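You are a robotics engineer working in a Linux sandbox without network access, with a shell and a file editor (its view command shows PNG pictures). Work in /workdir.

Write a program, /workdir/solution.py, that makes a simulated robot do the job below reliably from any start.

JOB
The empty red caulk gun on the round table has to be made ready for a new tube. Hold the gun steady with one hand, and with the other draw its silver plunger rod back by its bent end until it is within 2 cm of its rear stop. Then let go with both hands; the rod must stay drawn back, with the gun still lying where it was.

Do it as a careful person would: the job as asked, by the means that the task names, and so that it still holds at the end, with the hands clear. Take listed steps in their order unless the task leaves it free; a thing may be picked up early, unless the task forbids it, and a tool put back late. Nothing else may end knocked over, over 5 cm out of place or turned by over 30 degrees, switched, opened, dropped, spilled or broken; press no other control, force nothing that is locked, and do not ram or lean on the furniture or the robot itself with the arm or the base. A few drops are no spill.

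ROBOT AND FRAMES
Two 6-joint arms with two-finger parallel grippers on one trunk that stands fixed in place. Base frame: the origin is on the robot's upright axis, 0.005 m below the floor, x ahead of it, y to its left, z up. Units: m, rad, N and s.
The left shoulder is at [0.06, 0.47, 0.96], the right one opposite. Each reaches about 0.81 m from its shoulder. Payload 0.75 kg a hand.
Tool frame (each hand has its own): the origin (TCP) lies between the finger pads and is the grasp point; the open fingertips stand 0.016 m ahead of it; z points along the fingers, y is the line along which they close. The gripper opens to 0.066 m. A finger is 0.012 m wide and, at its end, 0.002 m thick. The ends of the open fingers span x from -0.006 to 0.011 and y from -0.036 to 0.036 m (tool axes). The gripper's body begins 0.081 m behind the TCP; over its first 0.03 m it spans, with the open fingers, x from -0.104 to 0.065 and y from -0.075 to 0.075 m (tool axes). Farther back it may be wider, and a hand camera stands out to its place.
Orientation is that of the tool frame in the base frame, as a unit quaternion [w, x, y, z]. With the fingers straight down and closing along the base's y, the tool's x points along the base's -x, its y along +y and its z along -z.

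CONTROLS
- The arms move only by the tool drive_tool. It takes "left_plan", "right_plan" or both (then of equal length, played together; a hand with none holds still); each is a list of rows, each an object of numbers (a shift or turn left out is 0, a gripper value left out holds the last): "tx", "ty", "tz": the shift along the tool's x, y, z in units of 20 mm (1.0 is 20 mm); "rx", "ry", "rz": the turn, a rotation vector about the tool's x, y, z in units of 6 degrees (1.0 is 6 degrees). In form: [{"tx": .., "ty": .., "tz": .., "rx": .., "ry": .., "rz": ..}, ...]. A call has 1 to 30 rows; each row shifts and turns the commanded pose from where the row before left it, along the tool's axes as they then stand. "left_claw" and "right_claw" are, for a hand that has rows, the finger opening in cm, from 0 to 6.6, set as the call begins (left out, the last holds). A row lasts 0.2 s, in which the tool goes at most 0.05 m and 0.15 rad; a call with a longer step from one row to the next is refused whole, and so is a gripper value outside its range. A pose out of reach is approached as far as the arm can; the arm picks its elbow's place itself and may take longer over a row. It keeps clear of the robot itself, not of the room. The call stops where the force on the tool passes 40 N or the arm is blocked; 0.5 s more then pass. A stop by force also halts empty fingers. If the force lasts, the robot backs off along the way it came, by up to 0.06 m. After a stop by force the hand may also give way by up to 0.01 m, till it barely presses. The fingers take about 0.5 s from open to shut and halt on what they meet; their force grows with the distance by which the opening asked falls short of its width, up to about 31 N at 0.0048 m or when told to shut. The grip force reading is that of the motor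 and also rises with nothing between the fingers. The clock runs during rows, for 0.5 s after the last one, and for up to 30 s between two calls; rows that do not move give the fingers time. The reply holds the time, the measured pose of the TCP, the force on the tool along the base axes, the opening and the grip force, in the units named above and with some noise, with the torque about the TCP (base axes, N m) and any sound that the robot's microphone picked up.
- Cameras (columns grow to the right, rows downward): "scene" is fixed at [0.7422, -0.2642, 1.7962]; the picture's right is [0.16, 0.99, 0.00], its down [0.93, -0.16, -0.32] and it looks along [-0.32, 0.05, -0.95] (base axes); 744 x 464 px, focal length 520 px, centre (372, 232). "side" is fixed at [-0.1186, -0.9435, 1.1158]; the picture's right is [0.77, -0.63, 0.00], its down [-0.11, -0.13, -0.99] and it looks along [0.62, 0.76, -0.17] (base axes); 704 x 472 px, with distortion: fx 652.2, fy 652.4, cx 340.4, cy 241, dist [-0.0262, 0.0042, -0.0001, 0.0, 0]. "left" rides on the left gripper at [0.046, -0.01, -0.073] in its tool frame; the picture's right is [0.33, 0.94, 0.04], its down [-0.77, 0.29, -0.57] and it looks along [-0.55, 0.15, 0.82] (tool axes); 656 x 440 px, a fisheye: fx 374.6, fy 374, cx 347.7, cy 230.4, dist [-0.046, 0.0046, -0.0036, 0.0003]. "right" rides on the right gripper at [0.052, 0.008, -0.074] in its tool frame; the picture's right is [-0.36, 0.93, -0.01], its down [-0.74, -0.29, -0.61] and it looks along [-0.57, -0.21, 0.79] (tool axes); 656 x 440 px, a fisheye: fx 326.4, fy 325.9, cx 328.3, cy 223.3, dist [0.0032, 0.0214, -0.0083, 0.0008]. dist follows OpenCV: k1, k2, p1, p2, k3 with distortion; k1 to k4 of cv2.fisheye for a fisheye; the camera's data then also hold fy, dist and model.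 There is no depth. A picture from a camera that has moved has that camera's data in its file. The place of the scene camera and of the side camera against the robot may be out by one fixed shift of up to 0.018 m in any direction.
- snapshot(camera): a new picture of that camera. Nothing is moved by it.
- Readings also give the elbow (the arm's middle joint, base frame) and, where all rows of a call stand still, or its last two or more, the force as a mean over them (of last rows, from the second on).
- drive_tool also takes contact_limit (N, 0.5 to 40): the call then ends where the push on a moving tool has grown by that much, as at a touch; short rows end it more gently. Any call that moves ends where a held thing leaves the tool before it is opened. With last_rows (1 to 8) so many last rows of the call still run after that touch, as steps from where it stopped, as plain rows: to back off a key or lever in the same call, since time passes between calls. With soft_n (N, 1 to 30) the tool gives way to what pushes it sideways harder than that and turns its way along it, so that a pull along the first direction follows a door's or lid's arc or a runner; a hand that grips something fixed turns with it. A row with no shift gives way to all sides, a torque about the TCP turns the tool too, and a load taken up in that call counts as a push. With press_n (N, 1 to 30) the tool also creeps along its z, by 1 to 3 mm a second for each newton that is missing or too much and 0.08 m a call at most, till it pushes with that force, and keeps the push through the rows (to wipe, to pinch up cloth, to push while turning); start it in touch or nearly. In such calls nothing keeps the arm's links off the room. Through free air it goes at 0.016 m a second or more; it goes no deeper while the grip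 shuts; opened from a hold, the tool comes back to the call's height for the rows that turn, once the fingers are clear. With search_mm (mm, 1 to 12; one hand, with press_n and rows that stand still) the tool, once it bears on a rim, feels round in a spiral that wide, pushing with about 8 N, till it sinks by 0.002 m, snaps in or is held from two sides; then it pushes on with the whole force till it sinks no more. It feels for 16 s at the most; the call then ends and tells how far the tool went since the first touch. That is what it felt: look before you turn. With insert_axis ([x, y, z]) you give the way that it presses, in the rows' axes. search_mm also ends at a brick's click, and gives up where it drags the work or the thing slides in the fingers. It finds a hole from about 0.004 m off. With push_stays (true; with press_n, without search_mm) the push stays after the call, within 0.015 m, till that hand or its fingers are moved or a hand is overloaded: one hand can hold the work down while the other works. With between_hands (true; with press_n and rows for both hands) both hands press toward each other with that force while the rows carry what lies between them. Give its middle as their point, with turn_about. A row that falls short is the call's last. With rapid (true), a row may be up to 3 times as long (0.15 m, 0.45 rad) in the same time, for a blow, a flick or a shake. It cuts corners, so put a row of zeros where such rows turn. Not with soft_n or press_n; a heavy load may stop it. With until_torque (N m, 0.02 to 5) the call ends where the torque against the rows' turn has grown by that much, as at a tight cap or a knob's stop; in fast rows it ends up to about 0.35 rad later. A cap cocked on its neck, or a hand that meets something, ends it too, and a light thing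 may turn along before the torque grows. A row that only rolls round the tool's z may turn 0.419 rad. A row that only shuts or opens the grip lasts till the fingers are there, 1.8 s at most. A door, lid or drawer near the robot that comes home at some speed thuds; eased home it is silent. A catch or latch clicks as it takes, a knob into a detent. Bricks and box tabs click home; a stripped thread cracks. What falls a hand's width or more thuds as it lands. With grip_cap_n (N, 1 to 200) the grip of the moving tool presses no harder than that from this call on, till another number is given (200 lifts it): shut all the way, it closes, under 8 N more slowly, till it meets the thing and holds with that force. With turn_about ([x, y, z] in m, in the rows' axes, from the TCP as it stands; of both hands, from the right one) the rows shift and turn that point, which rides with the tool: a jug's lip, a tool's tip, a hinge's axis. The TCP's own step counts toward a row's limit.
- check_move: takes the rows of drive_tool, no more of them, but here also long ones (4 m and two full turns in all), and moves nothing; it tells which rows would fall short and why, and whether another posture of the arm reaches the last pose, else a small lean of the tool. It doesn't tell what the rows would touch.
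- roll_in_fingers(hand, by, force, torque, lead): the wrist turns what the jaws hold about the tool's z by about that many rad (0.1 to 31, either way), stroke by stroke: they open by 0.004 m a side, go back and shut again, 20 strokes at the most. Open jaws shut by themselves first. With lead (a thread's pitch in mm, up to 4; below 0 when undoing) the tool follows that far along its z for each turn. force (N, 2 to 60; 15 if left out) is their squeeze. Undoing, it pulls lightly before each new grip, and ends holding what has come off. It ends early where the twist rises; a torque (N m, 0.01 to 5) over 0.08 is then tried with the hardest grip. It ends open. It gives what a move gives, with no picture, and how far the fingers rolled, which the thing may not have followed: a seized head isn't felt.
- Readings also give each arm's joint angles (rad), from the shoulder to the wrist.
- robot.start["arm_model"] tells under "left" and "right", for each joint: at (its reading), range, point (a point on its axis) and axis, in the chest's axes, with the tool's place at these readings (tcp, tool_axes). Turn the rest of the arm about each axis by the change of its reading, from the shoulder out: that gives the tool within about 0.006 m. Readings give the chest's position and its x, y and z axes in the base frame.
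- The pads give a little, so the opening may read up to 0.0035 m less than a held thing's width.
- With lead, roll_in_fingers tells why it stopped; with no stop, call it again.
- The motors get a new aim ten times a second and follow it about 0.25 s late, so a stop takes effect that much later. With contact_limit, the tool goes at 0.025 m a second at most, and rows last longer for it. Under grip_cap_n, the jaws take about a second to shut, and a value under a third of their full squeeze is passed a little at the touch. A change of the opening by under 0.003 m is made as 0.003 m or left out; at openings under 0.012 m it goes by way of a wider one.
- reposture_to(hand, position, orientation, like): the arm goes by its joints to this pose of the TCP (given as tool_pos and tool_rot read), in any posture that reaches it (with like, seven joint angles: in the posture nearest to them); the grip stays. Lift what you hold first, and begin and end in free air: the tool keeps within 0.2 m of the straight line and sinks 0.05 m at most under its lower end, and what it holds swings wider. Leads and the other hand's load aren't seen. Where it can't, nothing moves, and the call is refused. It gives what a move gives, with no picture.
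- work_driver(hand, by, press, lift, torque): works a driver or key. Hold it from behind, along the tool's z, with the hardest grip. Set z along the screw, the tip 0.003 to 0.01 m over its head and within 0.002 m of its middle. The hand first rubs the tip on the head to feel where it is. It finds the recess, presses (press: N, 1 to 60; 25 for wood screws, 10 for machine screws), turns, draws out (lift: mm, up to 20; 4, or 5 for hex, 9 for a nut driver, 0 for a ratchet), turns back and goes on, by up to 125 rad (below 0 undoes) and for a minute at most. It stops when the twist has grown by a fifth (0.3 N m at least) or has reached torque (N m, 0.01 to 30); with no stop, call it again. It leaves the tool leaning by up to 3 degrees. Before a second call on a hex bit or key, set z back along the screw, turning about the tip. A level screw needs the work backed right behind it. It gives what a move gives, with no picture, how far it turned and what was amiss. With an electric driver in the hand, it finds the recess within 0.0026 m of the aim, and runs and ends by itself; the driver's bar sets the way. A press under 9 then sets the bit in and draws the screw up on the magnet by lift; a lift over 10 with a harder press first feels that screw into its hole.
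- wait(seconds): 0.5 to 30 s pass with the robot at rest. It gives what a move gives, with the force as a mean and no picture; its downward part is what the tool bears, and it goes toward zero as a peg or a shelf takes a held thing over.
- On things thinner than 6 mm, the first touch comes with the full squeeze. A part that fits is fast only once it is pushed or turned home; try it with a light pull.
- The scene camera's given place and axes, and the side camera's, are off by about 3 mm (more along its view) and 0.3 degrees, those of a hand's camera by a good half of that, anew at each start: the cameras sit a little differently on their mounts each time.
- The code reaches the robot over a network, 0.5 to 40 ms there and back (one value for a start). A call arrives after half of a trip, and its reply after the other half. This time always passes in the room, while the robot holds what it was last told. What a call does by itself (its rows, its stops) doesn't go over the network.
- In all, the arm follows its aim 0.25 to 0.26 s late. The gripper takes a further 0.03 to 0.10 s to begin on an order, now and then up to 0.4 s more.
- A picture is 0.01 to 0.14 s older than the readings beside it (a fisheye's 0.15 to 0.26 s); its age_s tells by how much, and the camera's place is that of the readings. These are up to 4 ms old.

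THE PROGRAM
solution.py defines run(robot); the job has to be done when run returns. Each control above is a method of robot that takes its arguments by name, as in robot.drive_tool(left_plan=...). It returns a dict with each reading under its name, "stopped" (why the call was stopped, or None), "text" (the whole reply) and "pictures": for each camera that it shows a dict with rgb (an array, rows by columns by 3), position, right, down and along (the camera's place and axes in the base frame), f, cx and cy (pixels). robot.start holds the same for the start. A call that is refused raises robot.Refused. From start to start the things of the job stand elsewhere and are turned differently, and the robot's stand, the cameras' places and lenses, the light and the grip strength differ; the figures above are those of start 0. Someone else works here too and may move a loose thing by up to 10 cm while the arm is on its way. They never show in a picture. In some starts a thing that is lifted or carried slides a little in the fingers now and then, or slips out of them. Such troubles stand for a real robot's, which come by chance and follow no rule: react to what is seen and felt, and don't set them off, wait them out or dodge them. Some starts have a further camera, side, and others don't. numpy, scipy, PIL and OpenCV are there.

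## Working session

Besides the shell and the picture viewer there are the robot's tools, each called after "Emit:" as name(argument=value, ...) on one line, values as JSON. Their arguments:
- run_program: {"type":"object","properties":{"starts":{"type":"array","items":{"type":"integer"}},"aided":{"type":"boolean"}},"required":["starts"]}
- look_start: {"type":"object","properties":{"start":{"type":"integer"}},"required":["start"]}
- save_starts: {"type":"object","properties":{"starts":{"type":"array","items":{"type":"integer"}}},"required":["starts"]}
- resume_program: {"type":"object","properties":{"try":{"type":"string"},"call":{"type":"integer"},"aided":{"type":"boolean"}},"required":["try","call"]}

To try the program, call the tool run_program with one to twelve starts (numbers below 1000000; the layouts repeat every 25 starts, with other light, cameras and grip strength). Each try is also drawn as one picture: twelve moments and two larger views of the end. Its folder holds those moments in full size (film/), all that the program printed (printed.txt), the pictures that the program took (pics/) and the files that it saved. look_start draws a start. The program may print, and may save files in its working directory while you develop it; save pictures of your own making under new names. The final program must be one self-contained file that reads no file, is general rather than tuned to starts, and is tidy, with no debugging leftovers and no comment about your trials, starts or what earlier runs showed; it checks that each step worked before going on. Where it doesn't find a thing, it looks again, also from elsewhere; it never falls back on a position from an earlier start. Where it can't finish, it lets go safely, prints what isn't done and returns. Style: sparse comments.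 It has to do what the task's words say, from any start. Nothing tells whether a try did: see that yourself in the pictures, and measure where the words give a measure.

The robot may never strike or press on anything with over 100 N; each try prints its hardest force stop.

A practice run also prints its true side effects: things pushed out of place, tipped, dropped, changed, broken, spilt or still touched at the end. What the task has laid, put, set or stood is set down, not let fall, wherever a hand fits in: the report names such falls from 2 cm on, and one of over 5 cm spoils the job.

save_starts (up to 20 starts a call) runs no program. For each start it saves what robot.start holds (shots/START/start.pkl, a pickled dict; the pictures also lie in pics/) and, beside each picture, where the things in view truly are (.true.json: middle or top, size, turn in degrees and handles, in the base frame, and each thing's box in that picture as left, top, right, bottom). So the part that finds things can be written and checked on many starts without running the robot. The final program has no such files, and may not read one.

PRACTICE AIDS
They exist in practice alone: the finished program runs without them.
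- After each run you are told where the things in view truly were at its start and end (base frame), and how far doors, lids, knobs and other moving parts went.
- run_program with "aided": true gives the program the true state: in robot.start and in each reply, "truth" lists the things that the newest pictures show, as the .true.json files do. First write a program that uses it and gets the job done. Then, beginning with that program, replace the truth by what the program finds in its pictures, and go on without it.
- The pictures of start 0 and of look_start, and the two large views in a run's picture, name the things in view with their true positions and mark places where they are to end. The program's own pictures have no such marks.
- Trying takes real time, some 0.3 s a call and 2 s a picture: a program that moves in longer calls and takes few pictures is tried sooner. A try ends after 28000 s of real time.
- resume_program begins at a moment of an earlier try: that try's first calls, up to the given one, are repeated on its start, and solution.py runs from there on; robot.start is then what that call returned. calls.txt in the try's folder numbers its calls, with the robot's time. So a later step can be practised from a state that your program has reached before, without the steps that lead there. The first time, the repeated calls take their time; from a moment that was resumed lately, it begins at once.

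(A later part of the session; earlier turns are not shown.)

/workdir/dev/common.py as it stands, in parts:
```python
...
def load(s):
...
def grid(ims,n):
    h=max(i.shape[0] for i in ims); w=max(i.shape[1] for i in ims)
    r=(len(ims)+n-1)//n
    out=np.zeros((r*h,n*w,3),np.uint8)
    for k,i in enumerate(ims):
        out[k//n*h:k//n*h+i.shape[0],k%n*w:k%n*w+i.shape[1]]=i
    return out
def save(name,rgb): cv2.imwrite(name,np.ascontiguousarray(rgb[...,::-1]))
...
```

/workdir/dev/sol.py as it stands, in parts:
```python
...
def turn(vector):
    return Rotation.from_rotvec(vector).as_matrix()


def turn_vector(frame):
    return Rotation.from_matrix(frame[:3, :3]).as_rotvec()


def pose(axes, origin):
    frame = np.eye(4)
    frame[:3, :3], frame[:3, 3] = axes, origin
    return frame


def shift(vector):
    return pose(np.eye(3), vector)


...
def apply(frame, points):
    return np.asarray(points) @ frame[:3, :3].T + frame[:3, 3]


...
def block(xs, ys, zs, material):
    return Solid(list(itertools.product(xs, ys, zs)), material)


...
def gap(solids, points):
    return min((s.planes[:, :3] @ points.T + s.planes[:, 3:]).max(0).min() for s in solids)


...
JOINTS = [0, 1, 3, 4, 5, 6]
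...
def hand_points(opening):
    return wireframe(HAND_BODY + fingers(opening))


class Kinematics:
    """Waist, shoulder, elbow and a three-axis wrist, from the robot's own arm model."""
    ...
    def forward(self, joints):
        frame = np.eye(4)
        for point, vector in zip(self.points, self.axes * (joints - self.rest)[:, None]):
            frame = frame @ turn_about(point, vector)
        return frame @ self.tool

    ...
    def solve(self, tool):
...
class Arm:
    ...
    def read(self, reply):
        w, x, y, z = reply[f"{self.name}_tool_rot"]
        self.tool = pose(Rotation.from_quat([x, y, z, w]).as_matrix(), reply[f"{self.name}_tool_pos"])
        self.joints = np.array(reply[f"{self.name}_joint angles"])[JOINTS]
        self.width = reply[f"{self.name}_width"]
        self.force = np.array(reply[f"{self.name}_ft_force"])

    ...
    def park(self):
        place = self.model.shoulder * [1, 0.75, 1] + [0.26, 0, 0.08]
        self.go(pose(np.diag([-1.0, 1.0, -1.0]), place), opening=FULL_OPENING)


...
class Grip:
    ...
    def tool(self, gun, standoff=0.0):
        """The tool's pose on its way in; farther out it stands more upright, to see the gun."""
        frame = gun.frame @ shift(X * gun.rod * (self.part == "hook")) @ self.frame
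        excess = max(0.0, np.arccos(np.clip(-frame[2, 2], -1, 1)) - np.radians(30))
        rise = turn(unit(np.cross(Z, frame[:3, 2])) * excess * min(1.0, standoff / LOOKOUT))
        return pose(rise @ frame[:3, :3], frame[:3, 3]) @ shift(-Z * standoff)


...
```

```bash
cd /workdir/runs; cat 006_start8/log.txt | sed -n '4,200p'; cat 006_start14/log.txt
```

```text
3  fit m 0.77 rod 0.1200 [ 0.475  -0.0423  0.7616] [  3.2  -0.  -23.6] len 920
right rear disc
4 r 20 [0.4699, -0.0927, 0.9596] F [-15 -12  -1] [11 -5  5] w 0.066 0.066 
5 r 6 [0.4657, -0.0946, 0.894] F [3 1 6] [10 -5  4] w 0.066 0.066 
6  fit m 0.81 rod 0.1192 [ 0.4775 -0.0305  0.7705] [  1.9   2.1 -24.2] len 1893
   miss 0.12 [-20.   -4.3  10.1] [-1.1  0.8 -1.4]
7 r 6 [0.4832, -0.0614, 0.851] F [-17 -15   1] [10 -5  4] w 0.066 0.066 
8  fit m 0.77 rod 0.1187 [ 0.4791 -0.0323  0.7694] [  1.7   1.9 -24. ] len 2297
   miss 0.06 [-0.3 -2.4  3.3] [ 0.2 -0.3 -0.1]
9 r 4 [0.4887, -0.0511, 0.8258] F [-16 -15   4] [11 -6  4] w 0.0361 0.066 
10  fit m 0.76 rod 0.1185 [ 0.4808 -0.0335  0.769 ] [  2.2   2.1 -24. ] len 1860
   miss 0.033 [ 2.2 -3.   3.9] [-0.  -0.6  0.3]
11 r 4 [0.4955, -0.0402, 0.7955] F [-17 -16   4] [11 -6  4] w 0.0361 0.066 
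12  fit m 0.78 rod 0.1188 [ 0.4822 -0.0353  0.7695] [  1.7   2.2 -24.1] len 1308
   miss 0.0 [ 3.1 -2.1  4.5] [-0.   0.4 -0.3]
13 r 3 [0.495, -0.046, 0.7926] F [14 15 -5] [11 -6  4] w 0.0361 0.066 
   TRUE [0.549, -0.114, 0.759] yaw -23.0 tilt 0 rod 0.12
14  fit m 0.79 rod 0.1194 [ 0.4825 -0.0355  0.7694] [  1.8   2.5 -24.1] len 1546
   miss 0.0 [-2.9 -0.6  4.9] [-0.1 -0.7  0. ]
15 r 3 [0.4933, -0.0478, 0.7925] F [13 13 -7] [10 -6  5] w 0.0361 0.066 
16  fit m 0.78 rod 0.1198 [ 0.4822 -0.0353  0.7696] [  2.1   2.7 -24.2] len 1619
   miss 0.0 [-5.  -1.1  4.4] [ 0.2 -0.9 -0.1]
17 r 3 [0.5, -0.0436, 0.7993] F [-2 -1 -8] [12 -5  4] w 0.0361 0.066 
18  fit m 0.79 rod 0.1198 [ 0.4824 -0.0353  0.7699] [  2.2   2.6 -24.1] len 1393
   miss 0.0 [3.6 2.8 0.6] [-0.4  0.7 -0. ]
19 r 5 [0.5005, -0.0429, 0.7995] F [ 2  3 -3] [10 -5  5] w 0.0057 0.066 
   TRUE [0.552, -0.115, 0.759] yaw -24.0 tilt 0 rod 0.12
20  fit m 0.84 rod 0.1199 [ 0.4862 -0.0363  0.7698] [  2.1   2.7 -24.4] len 1351
21 l 23 [0.3291, -0.0066, 0.9257] F [-6 16  0] [ 3  4 -3] w 0.066 0.0057 
22 l 6 [0.329, -0.0009, 0.8585] F [-1 -2  5] [ 2  3 -2] w 0.066 0.0057 
23  fit m 0.76 rod 0.1208 [ 0.4884 -0.0271  0.7624] [  4.8  -0.1 -24.5] len 880
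   miss 0.12 [-20.2  -2.7   3.2] [ 0.1  0.3 -0.7]
24 l 4 [0.3413, 0.0143, 0.8585] F [  6 -18  -4] [ 3  3 -3] w 0.066 0.0057 
25  fit m 0.79 rod 0.1207 [ 0.489  -0.0282  0.7589] [  4.2  -0.  -25.2] len 994
   miss 0.12 [-2.2 -4.6  4. ] [ 1.   0.6 -0.1]
26 l 7 [0.3664, 0.0099, 0.8052] F [ 0 -3  5] [ 3  3 -3] w 0.066 0.0057 
27  fit m 0.75 rod 0.1209 [ 0.4894 -0.0317  0.7607] [  4.1  -0.7 -25. ] len 1084
   miss 0.06 [ 4.  -6.   1.6] [ 0.4 -0.2  0.8]
28 l 4 [0.3827, -0.0045, 0.7876] F [-6 12  6] [ 4  3 -1] w 0.032 0.0057 
29  fit m 0.77 rod 0.1212 [ 0.4892 -0.0334  0.7628] [  4.   -1.1 -24.9] len 890
   miss 0.033 [0.2 2.6 1.5] [-0.3 -0.5  0.1]
30 l 5 [0.4042, -0.0107, 0.7651] F [-6 12  7] [ 3  4 -3] w 0.032 0.0057 
31  fit m 0.65 rod 0.1214 [ 0.4883 -0.0347  0.7637] [  3.8  -1.4 -24.9] len 968
   miss 0.0 [2.1 2.7 1.1] [-0.1  0.2 -0.1]
32 l 5 [0.4043, -0.0119, 0.7646] F [-1 -2  2] [ 2  3 -2] w 0.0048 0.0057 
   TRUE [0.553, -0.115, 0.76] yaw -24.0 tilt 0 rod 0.1228
33  fit m 0.73 rod 0.1214 [ 0.487  -0.0331  0.7666] [  4.3  -0.6 -25. ] len 706
34 l 5 [0.3955, -0.0065, 0.7644] F [  8 -16  -9] [ 2  4 -3] w 0.0048 0.0057 
35 l 4 [0.3865, -0.0029, 0.7647] F [  9 -14  -9] [ 3  4 -3] w 0.0048 0.0057 
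36 l 11 [0.3498, 0.0129, 0.7653] F [  7 -14 -11] [ 3  4 -2] w 0.0048 0.0057 
   TRUE [0.551, -0.113, 0.759] yaw -24.0 tilt 1 rod 0.0651
37  fit m 0.83 rod 0.0656 [ 0.4841 -0.0343  0.7696] [  2.1   2.3 -24.2] len 1251
   rod right (np.float64(0.066), np.float64(123.67925923965237))
38  fit m 0.69 rod 0.0606 [ 0.4856 -0.0348  0.7673] [  4.4  -2.1 -24.8] len 824
   rod left (np.float64(0.07200000000000001), np.float64(8.220451953309095))
39  fit m 0.70 rod 0.0600 [ 0.4764 -0.0411  0.7643] [  3.3  -0.5 -23.8] len 296
   rod scene (np.float64(0.04), np.float64(0.008088355635965883))
40 l 11 [0.3347, 0.0197, 0.7657] F [  8 -16 -11] [ 3  5 -2] w 0.0048 0.0057  left hand out of reach, approached as far as the arm can: row 5 (row 5: the arm would meet the robot's body; short by 0.004 m and 0.0 rad)
41 l 10 [0.3347, 0.0198, 0.7657] F [  8 -15 -11] [ 2  4 -2] w 0.0048 0.0057  left hand out of reach, approached as far as the arm can: row 1 (row 1: the arm would meet the robot's body; short by 0.005 m and 0.0 rad)
   TRUE [0.551, -0.113, 0.759] yaw -24.0 tilt 1 rod 0.0483
42  fit m 0.80 rod 0.0073 [ 0.4849 -0.0344  0.7714] [  1.    1.8 -24.4] len 917
   rod right (np.float64(0.048), np.float64(81.42751886304306))
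   TRUE [0.551, -0.113, 0.759] yaw -24.0 tilt 1 rod 0.0482
43  fit m 0.70 rod 0.0080 [ 0.4857 -0.036   0.7672] [  3.7  -2.1 -24.8] len 801
   rod left (np.float64(0.054), np.float64(4.036587846287574))
44  fit m 0.75 rod 0.0080 [ 0.4763 -0.0411  0.7642] [  3.3  -0.5 -23.9] len 313
   rod scene (np.float64(0.0), np.float64(0.03440543789979955))
45 l 5 [0.334, 0.0206, 0.7651] F [  5 -12 -12] [ 2  3 -2] w 0.032 0.0057 
46 l 8 [0.334, 0.0206, 0.7651] F [  6 -12 -10] [ 3  2 -2] w 0.032 0.0057  left hand out of reach, approached as far as the arm can: row 1 (row 1: the arm would meet the robot's body; short by 0.009 m and 0.0 rad)
47 l 6 [0.3339, 0.0214, 0.7789] F [  6  -9 -11] [ 3  3 -3] w 0.032 0.0057  left hand out of reach, approached as far as the arm can: row 1 (row 1: the arm would meet the robot's body; short by 0.01 m and 0.0 rad)
48 l 26 [0.3193, 0.353, 1.0397] F [ 9 -5  2] [ 4  4 -2] w 0.066 0.0057 
49 r 5 [0.501, -0.0434, 0.8006] F [ 2  1 -8] [10 -5  1] w 0.0357 0.066 
50 r 8 [0.4926, -0.0668, 0.8509] F [19 15 -6] [10 -5  1] w 0.0357 0.066 
51 r 6 [0.4925, -0.0696, 0.9523] F [-1 -1 -8] [ 9 -4  2] w 0.0357 0.066 
52 r 20 [0.3152, -0.3564, 1.0427] F [12  6  4] [10 -4  0] w 0.0658 0.066 
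   TRUE [0.552, -0.115, 0.759] yaw -24.0 tilt 0 rod 0.0482
53  fit m 0.77 rod 0.0480 [ 0.4785 -0.0429  0.76  ] [  2.2  -0.1 -23.8] len 906
1 l 15 [0.3177, 0.356, 1.0404] F [11 -6  6] [5 1 4] w 0.066 0.066 
2 r 4 [0.3176, -0.3521, 1.0381] F [14  5  6] [11 -7  5] w 0.066 0.066 
   TRUE [0.541, -0.176, 0.754] yaw 33.0 tilt 0 rod 0.12
3  fit m 0.79 rod 0.1180 [ 0.4366 -0.1996  0.7528] [-2.3  0.1 32.8] len 888
SETBACK the gun lies where the two hands cannot both reach it
```

View /workdir/runs/006_start8/film.png

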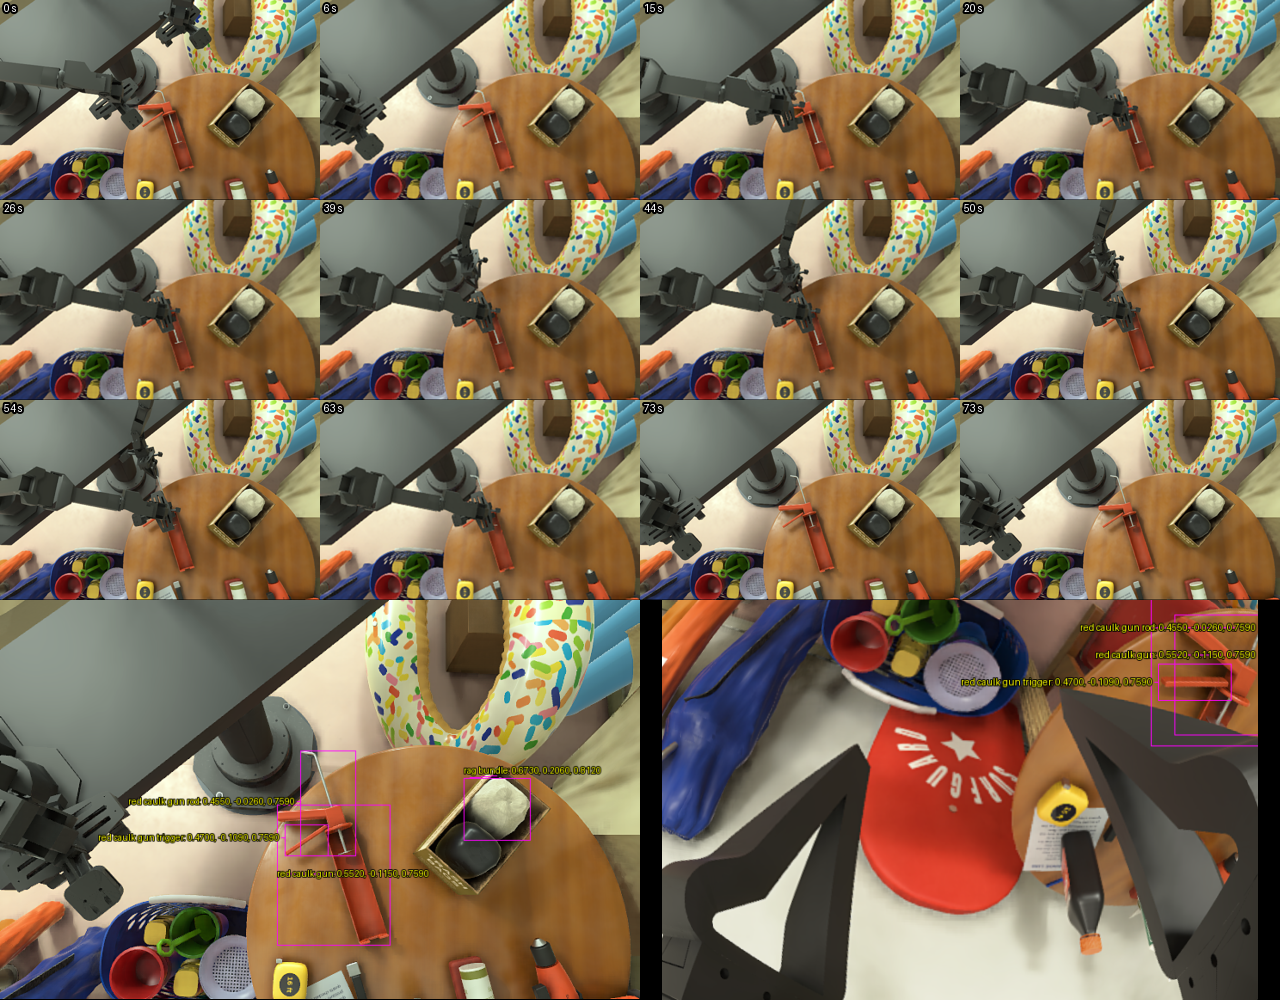

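```bash
cd /workdir/dev; cat src/[1-4]*.py > ../solution.py; cat >> ../solution.py <<'E'

def run(robot):
    import pickle,re
    arm=Arm(robot,'left'); arm.park(); other=Arm(robot,'right'); other.park()
    out=[]
    here=arm.model.forward(arm.joints+arm.slack)
    first=True
    for y,z in ((0.05,0.76),(0.05,0.82),(0.2,0.76),(-0.1,0.76)):
      for lean in (0,20,40):
        for yaw in (0,90,180,-90):
            R=turn(-Y*np.radians(lean))@turn(X*np.radians(-25 if y<0 else 0))@turn(Z*np.radians(yaw))@np.diag([-1.,1,-1])
            p=pose(R,[0.42,y,z])
            def row(a,b):
                s=inv(a)@b
                return dict(zip(("tx","ty","tz","rx","ry","rz"),np.r_[s[:3,3]/0.02,np.degrees(turn_vector(s))/6].tolist()))
            rows=[row(here,p)]+[row(p,shift(-0.009*X)@p)]*29
            try: r=robot.check_move(left_plan=rows)
            except robot.Refused as e: print(e); continue
            if first: print({k:str(v)[:600] for k,v in r.items()}); first=False
            out.append((y,z,lean,yaw,p,r['text']))
    pickle.dump(out,open('probe.pkl','wb'))
E
cat > t6.py <<'E'
from common import *
from sol import *
import sys
np.set_printoptions(precision=0,suppress=True,linewidth=250,formatter={'float':lambda x:f'{x:5.0f}'})
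for d in sys.argv[1:]:
    M=pickle.load(open(f'/workdir/runs/{d}/moves.pkl','rb'));st=pickle.load(open(f'/workdir/runs/{d}/start.pkl','rb'))
    K={h:Kinematics(st,h) for h in('left','right')}
    for m in M:
        if 'target' not in m: continue
        h=m['hand'];q=np.array(m['rep'][h+'_joint angles'])[JOINTS]
        tr=m['target']-m['start']
        print(f"{m['call']:3d}",h[0],len(m['rows']),'travel',tr*1e3,'slack',m['slack']*1e3,'err',(q-m['target'])*1e3,'mm',(K[h].forward(q)-K[h].forward(m['target']))[:3,3]*1e3)
E
python3 t6.py 006_start8 006_start19
```

```text
  1 l 12 travel [ -484  -552   506     2    36  -482] slack [    0     0     0     0     0     0] err [   -3   -15    19    16     6    -5] mm [   -7     1    -1]
  2 r 10 travel [ -319  -533   393    -3   125  -318] slack [    0     0     0     0     0     0] err [   -4   -11    16    -0     4    -7] mm [   -4    -3    -2]
  4 r 20 travel [  255   718  -619   216  -461  2161] slack [   -0    -9    -1    -7     4     2] err [   -1     9    -9     7    -5    -2] mm [    2     3    -1]
  5 r 6 travel [    1    49   119    20  -159   -45] slack [    4    11    -6    -0    -3     5] err [    3    11     3     8    -2    -4] mm [   -3     2    -7]
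  7 r 6 travel [   22   182  -190    -1    26    47] slack [    1     9    12    -1    -6    -1] err [    2    10    -7    -4     4    -1] mm [   -0     0    -4]
  9 r 4 travel [    5    61   -35     3   -32    -2] slack [    2    10    -8    -1     4     5] err [    4    14   -16    -1     6     9] mm [   -0     3    -3]
 11 r 4 travel [    1    72   -38    16   -45   -20] slack [    0     6     1     7    -8    -5] err [    3    17   -23    -0     8    -0] mm [    1     3    -3]
 13 r 3 travel [   -6   -12    10    -5    10     4] slack [    1     3     8     7    -8    -5] err [    0    12    -5    -2     2     3] mm [   -1    -1    -6]
 15 r 3 travel [   -3   -10     3    10     0    -8] slack [   -4   -20    15    -5     6     2] err [    2     1    13     0    -3     0] mm [   -4    -2    -5]
 17 r 3 travel [   -3    -5    -5     7    -5    -4] slack [   -4   -20     2     7     8    -5] err [   -1     5    -9     2   -11    -5] mm [    4     2     1]
 21 l 23 travel [  785   752  -520  -525  -505 -1344] slack [   -1    -5    -4    -7     2    -0] err [    4    13   -14    -9     4     0] mm [    0    -3    -2]
 22 l 6 travel [   -4    68    91   -52  -139   101] slack [   -0     7    -1     2    -8    -5] err [   -2    12    11   -15    -9     4] mm [    1     3    -9]
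 24 l 4 travel [  -37   -37    32    11   -20   -55] slack [   -2     8     4     7     1     1] err [   -1    11    11    -2   -11     4] mm [   -1     2    -9]
 26 l 7 travel [   -5   123    40  -345  -164   328] slack [   -3   -20     4     7     3    -5] err [   -4    -1    11    -8    -7    -3] mm [    1     3    -2]
 28 l 4 travel [   -1    84   -47  -166   -16   168] slack [   -0    20     4     1    -1     5] err [   -2     3   -11    -5    -7    -1] mm [    2    -4     2]
 30 l 5 travel [  -11    98   -49  -199     5   183] slack [   -0    17    -4    -2    -1     5] err [   -2     3   -12    -0     5    -3] mm [    3    -2     3]
 34 l 5 travel [   15   -17    41   -25     4    44] slack [   -2    17    -3    -7     3     5] err [   -1    -2     3     2     1   -15] mm [    0     1     0]
 35 l 4 travel [   16   -15    36   -23     4    55] slack [    4   -18    12    -7     7     5] err [    0     1    -3    11     8   -14] mm [    0     1    -0]
 36 l 11 travel [   62   -62   144   -79    19   157] slack [    4   -20    15    -7     0     5] err [    1    -1     2    -1     6     3] mm [    0     1     1]
 40 l 11 travel [   70   -51   121   -37    27   118] slack [    3   -19    13    -6     2     2] err [  -39    30   -70    14    -5   -59] mm [   22    -9     1]
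 41 l 10 travel [   61   -44   104   -20    16    91] slack [    4   -20    15    -7     8     5] err [  -61    44  -104    20   -16   -91] mm [   33   -14     1]
 46 l 8 travel [   77  -149   105   101    56   -51] slack [    4   -20    15    -7     8     5] err [  -77   149  -105  -101   -56    51] mm [   36    -9   -43]
 47 l 6 travel [    1  -238    12   252    57  -330] slack [    4   -20    15     7     8    -5] err [    1   203    -4  -221   -44   296] mm [    0     1   -86]
 48 l 26 travel [ -843  -964   152  1419   784   345] slack [    3   -20    15     7     8    -5] err [  -26    -3     4    37    -2   -38] mm [   -1     1    -0]
 50 r 8 travel [  -20  -146    84    -6    67    -1] slack [   -3   -20    -6     5     3    -0] err [   -1    -2    19   -11    -5     0] mm [   -2    -5    -6]
 51 r 6 travel [    0   -96  -170   -41   258    74] slack [   -3   -18    -4     4     8    -5] err [   -1    -5     1    -7     6    -4] mm [   -0    -2     2]
 52 r 20 travel [ -256  -872   860  -216   340 -2191] slack [   -2   -15   -15     0     2     5] err [   -8   -27    16     3     2    -7] mm [   -5    -4     3]
  1 l 11 travel [ -346  -626   562    -2    49  -347] slack [    0     0     0     0     0     0] err [   -6   -11    12     2    -0   -12] mm [   -3     3    -0]
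  2 r 8 travel [  -19  -507   443     0    47   -19] slack [    0     0     0     0     0     0] err [    2   -10    11    -0     2     1] mm [   -3    -1    -0]
  4 l 15 travel [  600   882  -866  -291    30  1317] slack [    2    -9     3    -7     8     5] err [    4    11   -12   -11     9     2] mm [    0    -1    -1]
  5 l 6 travel [   -4    35   133     4  -170    46] slack [   -0     9    -3     4    -1     3] err [   -1    11     9    -2    -7     8] mm [   -0     2    -8]
  7 l 6 travel [  -43    60    48   -28  -166    -7] slack [   -3     9     6     7    -1    -3] err [    1    11     4   -11     1     4] mm [   -0     3    -6]
  9 l 4 travel [  -24    19    26    16   -66   -13] slack [   -4     9    11     4    -8    -5] err [   -3     9     4     3    -1    -3] mm [   -1     3    -6]
 11 l 3 travel [   -4   -14     1     9    -1    -5] slack [   -1    11    11     4    -7    -2] err [   -3    12     6     2    -6    -3] mm [   -1     3    -8]
 13 l 3 travel [    2   -15    -1     1     0     2] slack [   -1   -20     7     5    -2    -2] err [    0     3     1     4     2    -4] mm [   -1     0    -2]
 15 l 5 travel [  -12    61     1   -31   -65    24] slack [    4   -20     1     3    -2     5] err [   -3    -5    -1    -9    -3     7] mm [    3     0     3]
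 17 l 3 travel [   13     2     1     0    14     5] slack [   -1    20     9     2    -5    -2] err [   -1     2     2     2     5     4] mm [   -1     2    -2]
 21 r 14 travel [   97   828  -638   -70  -712    14] slack [   -4   -10     4     2     6    -5] err [    1    10   -12    -3     2     2] mm [    2     1    -2]
 22 r 6 travel [   -1    65    90   -11  -156    16] slack [    3    10    -3    -4    -8     3] err [    4    10     5    -9    -3     7] mm [   -2     0    -7]
 24 r 6 travel [    3   164  -153   -54   -78    28] slack [   -3    10    10     2    -5    -2] err [    1    14   -15   -10     1     6] mm [    2     1    -3]
 26 r 4 travel [   -6    78   -73    29   -25   -28] slack [    3     6    -0     3    -8    -1] err [   -0    13   -16    -3     2     4] mm [    2     1    -3]
 28 r 5 travel [    0   105  -103   -19   -34    18] slack [   -4     7     1     7    -8    -5] err [   -1    17   -26     7     8   -13] mm [    3     1    -3]
 30 r 3 travel [   -2   -22    31    27   -10   -26] slack [    0     3    11    -7    -8     5] err [   -0    19   -10    -1    -9    12] mm [    1     0    -8]
 32 r 3 travel [   -1   -25    21    14     4   -26] slack [   -4   -20    15     7     1    -5] err [   -3     4     2    12     6   -14] mm [   -1    -2    -4]
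 36 r 5 travel [  -18     8   -15    25     5   -37] slack [   -1   -20    13    -5     2     5] err [    4     4    -9    20     4   -21] mm [   -1     5     0]
 37 r 5 travel [  -22     4    -8     3     4   -14] slack [   -4    15    -6    -7     4     5] err [    3     3    -6    11    -0    -8] mm [   -0     3     0]
 38 r 11 travel [  -72    39   -80    71    45  -119] slack [   -4    17    -9    -4     8     3] err [    1     5    -9    16     2   -11] mm [    0     2    -0]
 42 r 11 travel [  -67    58  -120    48    68   -94] slack [   -4    15    -6    -7     6     5] err [   -0     6   -11    19     5   -10] mm [    0     2    -1]
 43 r 5 travel [  -19    18   -40    -4    23   -16] slack [   -4    14    -4    -7     3     5] err [    4     8   -16    -2     7    -5] mm [    0     3     0]
 48 r 8 travel [   -6  -235   300    19   -61   -26] slack [   -4    12     1    -5     1    -0] err [  -12     0    16     4   -20    -2] mm [    1    -8    -4]
 49 r 6 travel [    1  -123  -108   -35   230    46] slack [    4   -20    -1     3     8    -3] err [   -1    -5    10    -3   -10    -2] mm [    0    -1     0]
 50 r 17 travel [  110 -1053   984   -98   693   311] slack [    4   -15   -15    -4     8     5] err [   -3   -38    28    -9   -14     5] mm [   -5    -5     2]
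 52 l 8 travel [   29   -96   -28    21   126   -20] slack [    4    18    13     1     3     1] err [   -1     1    -7     3     3     2] mm [    1    -1     1]
 53 l 6 travel [   -0  -105  -157    21   249   -80] slack [    4   -20    -8     4     5    -5] err [    0     1   -10     7     6    -2] mm [   -0    -2     2]
 54 l 15 travel [ -547  -874   832   290    38 -1274] slack [    2   -20    -5     0     2    -3] err [  -18   -18    14    24    -1   -21] mm [   -4     2     1]
```

Emit:
run_program(starts=[8], aided=true)

```text
start 8: the program ran to its end; ended at 6 s after 50 calls; force stops 0; side effects: none; picture: runs/007_start8/film.png
truly, at the start (base frame, m): red caulk gun middle [0.549, -0.114, 0.759], turned -24.0 degrees; red caulk gun rod middle [0.517, -0.054, 0.759], slid to 0.12 (shut 0.0, open 0.16); red caulk gun trigger middle [0.467, -0.108, 0.759], turned to -0.0 degrees (shut 0.0, open 24.0); tape measure middle [0.66, -0.313, 0.747], turned -44.0 degrees; rag bundle middle [0.673, 0.206, 0.812]; trash bag roll middle [0.696, 0.113, 0.804], turned -84.0 degrees; rag box middle [0.687, 0.159, 0.791], turned -84.0 degrees; chuck key middle [0.754, -0.217, 0.737], turned 156.0 degrees; lid middle [0.804, -0.298, 0.938], turned -6.0 degrees
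truly, at the end (base frame, m): red caulk gun middle [0.549, -0.114, 0.759], turned -24.0 degrees; red caulk gun rod middle [0.517, -0.054, 0.759], slid to 0.12 (shut 0.0, open 0.16); red caulk gun trigger middle [0.467, -0.108, 0.759], turned to -0.0 degrees (shut 0.0, open 24.0)
truly, parts that move: red caulk gun rod slides from 0 (shut) to 160 (open) mm: 120 at the start, 120 to 120 on the way, 120 at the end; red caulk gun trigger turns from 0 (shut) to 24 (open) degrees: -0 at the start, -0 to -0 on the way, -0 at the end
{'stopped': 'None', 'text': "left hand would fall short: row 26, 27, 28, 29, 30 (row 26: the arm would meet the robot's body; short by 0.009 m and 0.0 rad; no clear posture reaches the last pose from here)", 'left hand would fall short': "row 26, 27, 28, 29, 30 (row 26: the arm would meet the robot's body; short by 0.009 m and 0.0 rad; no clear posture reaches the last pose from here)", 'truth': "[{'name': 'red caulk gun', 'centre': [0.549, -0.114, 0.759], 'size': [0.304, 0.147, 0.06], 'yaw': -24.0, 'tilt': 0, 'foot_top_z': [0.729, 0.789]}, {'name': 'red caulk gun rod', 'centre': [0.517, -0.054, 0.759], 'moves': 'slides', 'axis': [0.92, -0.4, 0.0], 'now': 0.12, 'shut_open': [0.0, 0.16]}, {'name': 'red caulk gun trigger', 'centre': [0.467, -0.108, 0.759], 'handles': [[0.463, -0.138, 0.759]], 'moves': 'turns', 'axis': [0.0, 0.0, -1.0], 'pivot': [0.474, -0.046, 0.759], 'now': -0.0, 'shut_open': [0.0, 24.0]}]", 'pictures': '{}'}
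```

```bash
cd /workdir/dev; python3 - <<'E'
from common import *
from sol import *
import re
np.set_printoptions(precision=3,suppress=True,linewidth=200)
for y,z,lean,yaw,p,t in pickle.load(open('/workdir/runs/007_start8/probe.pkl','rb')):
    m=re.search(r'\(row (\d+): ([^;]*)',t)
    if not m: print(y,z,lean,yaw,t[:80]);continue
    x=0.42-0.009*(int(m[1])-1.5);q=p.copy();q[0,3]=x
    P=apply(q,hand_points(0.066))
    prof=[P[(P[:,2]>a)&(P[:,2]<a+0.03),0].min(initial=9) for a in np.arange(0.74,0.95,0.03)]
    print(y,z,lean,yaw,f'x {x:.3f}',np.array(prof),m[2][-18:])
st,T=load(8);c=st['pictures']['scene'];print(c['rgb'].shape,c['position'])
save('/tmp/a.jpg',grid([load(s)[0]['pictures'][k]['rgb'] for s,k in((8,'scene'),(0,'side'))],2))
E
```

```text
0.05 0.76 0 0 x 0.200 [0.191 0.183 0.133 0.133 0.165 0.165 0.165] t the robot's body
0.05 0.76 0 90 x 0.235 [0.195 0.172 0.171 0.16  0.195 0.195 0.195] t the robot's body
0.05 0.76 0 180 x 0.200 [0.191 0.183 0.183 0.096 0.096 0.096 0.165] t the robot's body
0.05 0.76 0 -90 x 0.235 [0.195 0.172 0.171 0.16  0.195 0.195 0.195] t the robot's body
0.05 0.76 20 0 x 0.262 [0.248 0.234 0.166 0.174 0.184 0.169 0.162] t the robot's body
0.05 0.76 20 90 x 0.307 [0.243 0.231 0.203 0.215 0.225 0.21  0.202] s at the shoulder)
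0.05 0.76 20 180 x 0.424 [0.41  0.396 0.293 0.281 0.313 0.331 0.324] s at the shoulder)
0.05 0.76 20 -90 x 0.280 [0.216 0.204 0.176 0.188 0.198 0.183 0.175] t the robot's body
0.05 0.76 40 0 x 0.271 [0.177 0.158 0.173 0.146 0.118 0.097 0.106] t the robot's body
0.05 0.76 40 90 x 0.424 [0.319 0.303 0.323 0.295 0.267 0.246 0.269] s at the shoulder)
0.05 0.76 40 180 x 0.424 [0.282 0.258 0.267 0.299 0.271 0.25  0.259] s at the shoulder)
0.05 0.76 40 -90 x 0.289 [0.184 0.168 0.188 0.16  0.132 0.111 0.134] t the robot's body
0.05 0.82 0 0 x 0.191 [9.    9.    0.182 0.174 0.123 0.123 0.155] t the robot's body
0.05 0.82 0 90 x 0.217 [9.    9.    0.177 0.154 0.153 0.142 0.177] t the robot's body
0.05 0.82 0 180 x 0.181 [9.    9.    0.173 0.165 0.165 0.077 0.077] t the robot's body
0.05 0.82 0 -90 x 0.217 [9.    9.    0.177 0.154 0.153 0.142 0.177] t the robot's body
0.05 0.82 20 0 x 0.191 [9.    9.    0.176 0.162 0.094 0.102 0.112] t the robot's body
0.05 0.82 20 90 x 0.271 [9.    0.236 0.207 0.195 0.167 0.179 0.189] s at the shoulder)
0.05 0.82 20 180 x 0.424 [9.    9.    0.41  0.396 0.293 0.281 0.313] s at the shoulder)
0.05 0.82 20 -90 x 0.235 [9.    0.2   0.171 0.159 0.131 0.143 0.153] t the robot's body
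0.05 0.82 40 0 x 0.200 [9.    9.    0.105 0.086 0.101 0.074 0.046] t the robot's body
0.05 0.82 40 90 x 0.424 [9.    0.38  0.319 0.303 0.323 0.295 0.267] s at the shoulder)
0.05 0.82 40 180 x 0.424 [9.    9.    0.282 0.258 0.267 0.299 0.271] s at the shoulder)
0.05 0.82 40 -90 x 0.280 [9.    0.236 0.175 0.159 0.179 0.151 0.123] t the robot's body
0.2 0.76 0 0 x 0.227 [0.218 0.211 0.16  0.16  0.192 0.192 0.192] t the robot's body
0.2 0.76 0 90 x 0.235 [0.195 0.172 0.171 0.16  0.195 0.195 0.195] t the robot's body
0.2 0.76 0 180 x 0.200 [0.191 0.183 0.183 0.096 0.096 0.096 0.165] t the robot's body
0.2 0.76 0 -90 x 0.235 [0.195 0.172 0.171 0.16  0.195 0.195 0.195] t the robot's body
0.2 0.76 20 0 x 0.262 [0.248 0.234 0.166 0.174 0.184 0.169 0.162] t the robot's body
0.2 0.76 20 90 x 0.335 [0.27  0.258 0.23  0.242 0.252 0.237 0.229] s at the shoulder)
0.2 0.76 20 180 x 0.424 [0.41  0.396 0.293 0.281 0.313 0.331 0.324] s at the shoulder)
0.2 0.76 20 -90 x 0.280 [0.216 0.204 0.176 0.188 0.198 0.183 0.175] t the robot's body
0.2 0.76 40 0 x 0.271 [0.177 0.158 0.173 0.146 0.118 0.097 0.106] t the robot's body
0.2 0.76 40 90 x 0.424 [0.319 0.303 0.323 0.295 0.267 0.246 0.269] s at the shoulder)
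0.2 0.76 40 180 x 0.424 [0.282 0.258 0.267 0.299 0.271 0.25  0.259] s at the shoulder)
0.2 0.76 40 -90 x 0.289 [0.184 0.168 0.188 0.16  0.132 0.111 0.134] t the robot's body
-0.1 0.76 0 0 x 0.424 [0.408 0.391 0.357 0.357 0.389 0.389 0.389] s at the shoulder)
-0.1 0.76 0 90 x 0.424 [0.375 0.36  0.349 0.349 0.349 0.384 0.384] s at the shoulder)
-0.1 0.76 0 180 x 0.424 [0.408 0.392 0.321 0.321 0.321 0.321 0.389] s at the shoulder)
-0.1 0.76 0 -90 x 0.424 [0.375 0.36  0.349 0.349 0.35  0.384 0.384] s at the shoulder)
-0.1 0.76 20 0 x 0.262 [0.244 0.179 0.167 0.165 0.181 0.167 0.157] t the robot's body
-0.1 0.76 20 90 x 0.271 [0.202 0.178 0.167 0.165 0.184 0.171 0.161] t the robot's body
-0.1 0.76 20 180 x 0.424 [0.406 0.3   0.289 0.281 0.314 0.329 0.319] s at the shoulder)
-0.1 0.76 20 -90 x 0.280 [0.211 0.187 0.176 0.174 0.193 0.18  0.17 ] t the robot's body
-0.1 0.76 40 0 x 0.271 [0.176 0.156 0.169 0.144 0.119 0.1   0.127] t the robot's body
-0.1 0.76 40 90 x 0.424 [0.321 0.3   0.314 0.295 0.266 0.25  0.273] s at the shoulder)
-0.1 0.76 40 180 x 0.424 [0.281 0.259 0.268 0.297 0.272 0.253 0.28 ] s at the shoulder)
-0.1 0.76 40 -90 x 0.289 [0.186 0.165 0.179 0.16  0.131 0.115 0.138] t the robot's body
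(464, 744, 3) [ 0.566 -0.163  1.676]
```

View /tmp/a.jpg

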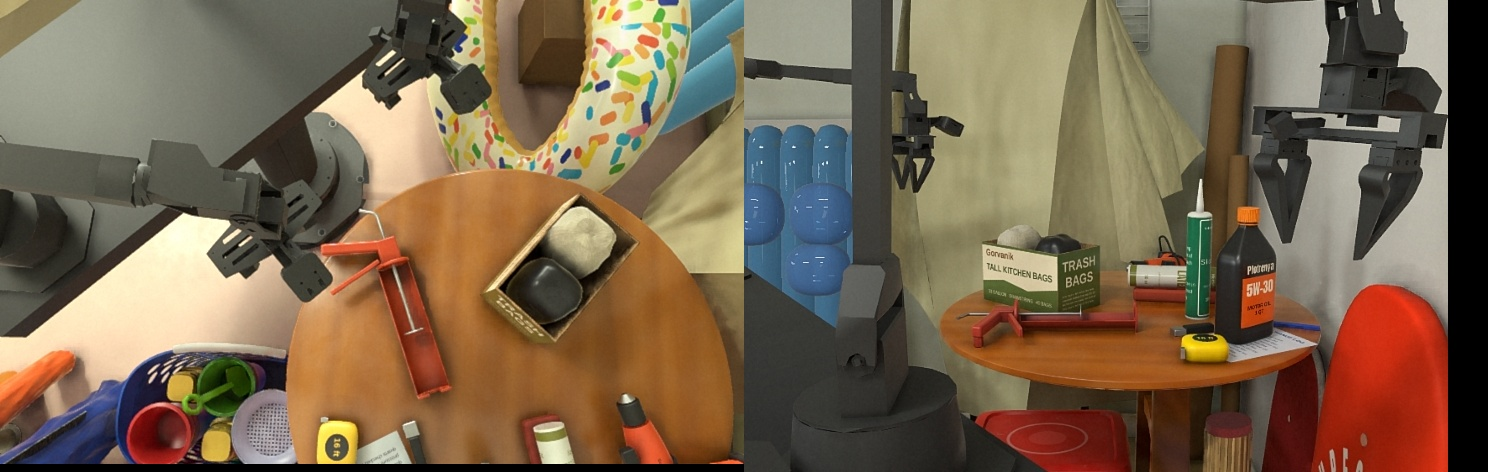

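```bash
cd /workdir/dev; cat > t7.py <<'E'
from common import *
from sol import *
import sys,types
np.set_printoptions(precision=0,suppress=True,linewidth=250,formatter={'float':lambda x:f'{x:5.0f}'})
for d in sys.argv[1:]:
    M=pickle.load(open(f'/workdir/runs/{d}/moves.pkl','rb'));st=pickle.load(open(f'/workdir/runs/{d}/start.pkl','rb'))
    for h in('left','right'):
        a=Arm(types.SimpleNamespace(start=st),h);C=a.tool.copy();a.model.limits=np.array([[-9,9]]*6);print(d,h)
        for m in M:
            if m['hand']!=h: continue
            for r in m['rows']:
                C=C@pose(turn(np.radians([6*r.get(k,0) for k in('rx','ry','rz')])),[.02*r.get(k,0) for k in('tx','ty','tz')])
            q0=a.joints;a.read(m['rep'])
            if any('reach' in k for k in m['rep']):
                P=apply(a.tool,hand_points(0.005));print('gap',gap([block((-.2,.16),(-.6,.6),(.78,.835),0)],P),a.tool[:3,:3].round(2).tolist());break
            c=a.model.solve(C)
            print(f"{m['call']:3d} {len(m['rows']):2d}",'moved',(a.joints-q0)*1e3,'cmd-q',(c-a.joints)*1e3,'ik-q',(a.model.solve(a.tool)-a.joints)*1e3,'q',a.joints[1:3]*1e3)
E
python3 t7.py 006_start8 006_start3
```

```text
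006_start8 left
  1 12 moved [ -487  -567   525    18    42  -487] cmd-q [   -1    -5    -3    -8     1    -1] ik-q [    0     2    -1    -1     2     2] q [ -255  1916]
 21 23 moved [  789   765  -534  -534  -501 -1344] cmd-q [   -1     7     2     2   -14    -5] ik-q [   -2    -0     0     0    -0    -1] q [  510  1382]
 22  6 moved [   -6    80   102   -67  -148   105] cmd-q [   -2     9     5     7    -4     1] ik-q [    1     1    -1    -3    -1     2] q [  590  1484]
 24  4 moved [  -38   -26    43     9   -31   -51] cmd-q [   -3   -30     6     9    -3    -9] ik-q [   -0     1    -0     1     1     1] q [  564  1527]
 26  7 moved [   -9   122    51  -353  -171   325] cmd-q [    0    12     4     1    -7     6] ik-q [   -0     0    -0     2    -2    -0] q [  686  1578]
 28  4 moved [   -3    87   -58  -171   -23   167] cmd-q [    0     9    -4    -3    -6     8] ik-q [    0     0     0     1    -0     0] q [  773  1520]
 30  5 moved [  -13   101   -61  -199    10   180] cmd-q [   -2    10    -4    -8    -2    12] ik-q [    1     0     1    -1    -1     2] q [  874  1459]
 32  5 moved [    0     2     0   -15    -3    16] cmd-q [   -2     8    -4     7     1    -4] ik-q [    1     1     0    -1    -0     3] q [  876  1459]
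 34  5 moved [   14   -19    44   -23     5    29] cmd-q [    6   -28    10     5     6    11] ik-q [    0     1    -1     1     1    -1] q [  857  1503]
 35  4 moved [   16   -14    33   -12    12    41] cmd-q [    6   -31    16    -6    -1    24] ik-q [   -0     0    -1    -1    -0     1] q [  843  1536]
 36 11 moved [   63   -63   146   -80    25   160] cmd-q [    6   -29    13    -4     1    20] ik-q [    0     0    -0    -3     1     3] q [  780  1682]
gap 0.009129982306900292 [[0.55, 0.41, 0.72], [0.74, -0.64, -0.2], [0.38, 0.65, -0.66]]
006_start8 right
  2 10 moved [ -323  -544   409    -3   129  -325] cmd-q [   -0    -9     2    -7     1     2] ik-q [    0    -1     1    -1    -2    -1] q [ -251  1913]
  4 20 moved [  254   727  -628   223  -466  2159] cmd-q [    4    11    -5    -0    -6     7] ik-q [    1     1    -1    -1     1     0] q [  476  1285]
  5  6 moved [    4    60   122    28  -161   -49] cmd-q [    1    10    13    -0    -9     1] ik-q [   -1     1    -0    -1     0    -0] q [  536  1407]
  7  6 moved [   24   192  -197    -5    30    46] cmd-q [    3    11    -8    -0     1     8] ik-q [    0     1    -1    -1     1    -1] q [  728  1210]
  9  4 moved [    9    75   -51     2   -26     7] cmd-q [    0     7     1     9   -16   -11] ik-q [   -1    -0    -0     1    -1     0] q [  803  1159]
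 11  4 moved [    4    89   -61    16   -37   -20] cmd-q [    2     6     7     9   -22   -11] ik-q [    0     1    -3    -2     2     3] q [  892  1098]
 13  3 moved [   -6     0     5    -7    12     7] cmd-q [   -4   -30    20    -3    -9    -4] ik-q [    0     1    -2    -1     3     1] q [  892  1103]
 15  3 moved [   -1    -9    16    10    -3    -8] cmd-q [   -6   -32     7     9    -4   -12] ik-q [   -2     2    -1     0     0    -2] q [  883  1119]
 17  3 moved [   -4     0   -14     9   -16    -9] cmd-q [   -5   -37    -0     7    -9    -8] ik-q [   -1     0    -1     1    -1    -1] q [  883  1105]
 19  5 moved [    0     0     0     3    -5    -2] cmd-q [   -5   -37    -0     4    -4    -6] ik-q [   -1     1    -0     0    -1     1] q [  883  1105]
 49  5 moved [   -2    -2    -2     2     2    -2] cmd-q [   -3   -35     2     2    -6    -4] ik-q [   -1     1     1     2    -0    -2] q [  881  1103]
 50  8 moved [  -21  -148   103   -17    62    -1] cmd-q [   -3   -34     5     2     3    -8] ik-q [    0    -0     1    -0    -1    -2] q [  733  1206]
 51  6 moved [   -1  -101  -169   -48   264    70] cmd-q [   -1   -32    -5    -2    -4     6] ik-q [   -1    -1     4     2    -2    -1] q [  632  1037]
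 52 20 moved [ -264  -899   876  -213   342 -2198] cmd-q [    3   -10     4    -8     5     1] ik-q [   -1     2    -0     0     0    -2] q [ -267  1913]
006_start3 left
  1  7 moved [ -276  -333   155    -2   176  -277] cmd-q [    5   -15     5    -7     1     7] ik-q [    0     1    -2     1     1     0] q [ -246  1906]
 15 24 moved [  138   991  -892   501    70 -2487] cmd-q [    4    10    -9     3     1     1] ik-q [   -0     2    -2     1     2     0] q [  745  1014]
 16  6 moved [    2    68    96     5  -141   -68] cmd-q [    3     8     9     4    -6    -3] ik-q [    0     2    -2    -1     1     1] q [  813  1110]
 18  6 moved [   44    95    42    54  -105   -40] cmd-q [    2     6     8     5    -6    -2] ik-q [   -0     0    -3     0     1     1] q [  908  1152]
 20  4 moved [   14    36    26    61   -47   -30] cmd-q [    3     4    18     4   -10    -8] ik-q [   -0     1    -3    -1     1     2] q [  944  1178]
 22  3 moved [   -4    -2   -42   -15    43    -9] cmd-q [   -5   -20     5     2    -2    -7] ik-q [   -1     3    -2    -1     1     2] q [  942  1136]
 24  5 moved [   25    62    30    73   -54   -35] cmd-q [   -0    11    15     3   -10    -2] ik-q [   -0    -1     1     2    -1    -0] q [ 1004  1166]
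 26  5 moved [    8     0     5    12    -5    -3] cmd-q [   -8    11    10    -9    -5     1] ik-q [   -0     2    -6    -1     3    -0] q [ 1004  1171]
 28  4 moved [    2   -23    52     9   -21   -19] cmd-q [   -3   -25    22    -7   -11    -7] ik-q [    0     2    -4    -1     4     1] q [  981  1223]
 29  5 moved [    7   -37    81     9   -40   -25] cmd-q [   -5   -22    12    -6    -4    -6] ik-q [   -0    -0     1    -1    -2    -0] q [  944  1304]
 30 11 moved [   16   -99   227    40  -103   -84] cmd-q [   -4   -24    10    -2    -2    -1] ik-q [   -1     1    -1    -0     1     1] q [  845  1531]
 34 10 moved [   19   -81   192    50   -87   -73] cmd-q [   -2   -28    12     6    -4    -5] ik-q [   -0     0    -2    -1    -0     1] q [  764  1723]
 35  5 moved [    5   -26    55    27   -25   -28] cmd-q [    2   -29    12     6    -3    -1] ik-q [   -1     1    -1    -2     3     3] q [  738  1778]
 39  5 moved [    0     0     0     0     0     0] cmd-q [    2   -29    12     6    -3    -1] ik-q [   -1    -1     1    -1     0    -1] q [  738  1778]
 40  8 moved [  -77  -111   -17   -95   121    66] cmd-q [   -1   -28    -7    -1     3     1] ik-q [    1     0    -2    -2    -0     2] q [  627  1761]
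 41  6 moved [    2  -212   -49   -78   199   184] cmd-q [    1   -26    -5     3    -1    -3] ik-q [    0     2    -2    -0     1     1] q [  415  1712]
 42 26 moved [ -199  -670   197  -655   194  2661] cmd-q [    2   -17     7    -6     3     8] ik-q [    0    -0     1    -1    -0     1] q [ -255  1909]
006_start3 right
  2 11 moved [ -500  -576   663    19  -100  -501] cmd-q [    3    -9    -1    -8    -1     6] ik-q [   -1     1    -0     1    -1    -0] q [ -250  1913]
  4 15 moved [  498   651  -276    25  -897  -417] cmd-q [   -1    12    -2     6   -11    -7] ik-q [    0     2    -1    -1     0     1] q [  401  1637]
  5  6 moved [   -5   100    86    16  -173   -18] cmd-q [   -5    15    -1     5    -0    -7] ik-q [   -1    -0    -0     2    -1    -1] q [  501  1723]
  7  6 moved [    3   143   -61   -23  -150    72] cmd-q [    1    11    -5     3   -11    -3] ik-q [    0     0     0     1    -1    -2] q [  644  1662]
  9  4 moved [    0    86   -44    -2   -75    -4] cmd-q [    0    10    -5   -13   -10    19] ik-q [    1    -1    -1   -11     1    12] q [  730  1618]
 11  5 moved [    2    99   -96  -120   -31   130] cmd-q [    2    20    -4    -4   -12     1] ik-q [   -0     0     0     3    -1    -3] q [  829  1522]
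 13  5 moved [    9     2    -2   -26    -7    36] cmd-q [   -7    18    -2    22    -5   -35] ik-q [   -0     1    -0    -3     0     1] q [  831  1520]
 43  5 moved [    7     2     0    15    -7   -23] cmd-q [  -14    16    -2     7     2   -12] ik-q [   -0     0     1    -2    -2     2] q [  833  1520]
 44  8 moved [  -13  -180   176    23    38   -24] cmd-q [    1   -28     7   -12    -3    10] ik-q [   -1     1    -1     6     1    -9] q [  653  1696]
 45  6 moved [   -1  -197   -62    45   262   -51] cmd-q [   -2   -29    -5     5    -2    -0] ik-q [   -0    -1     1    -2    -2     3] q [  456  1634]
 46 15 moved [ -503  -716   272    49  1058   309] cmd-q [    3    -7    -0    -8     3     6] ik-q [   -1     0     1     0    -2    -1] q [ -260  1906]
```

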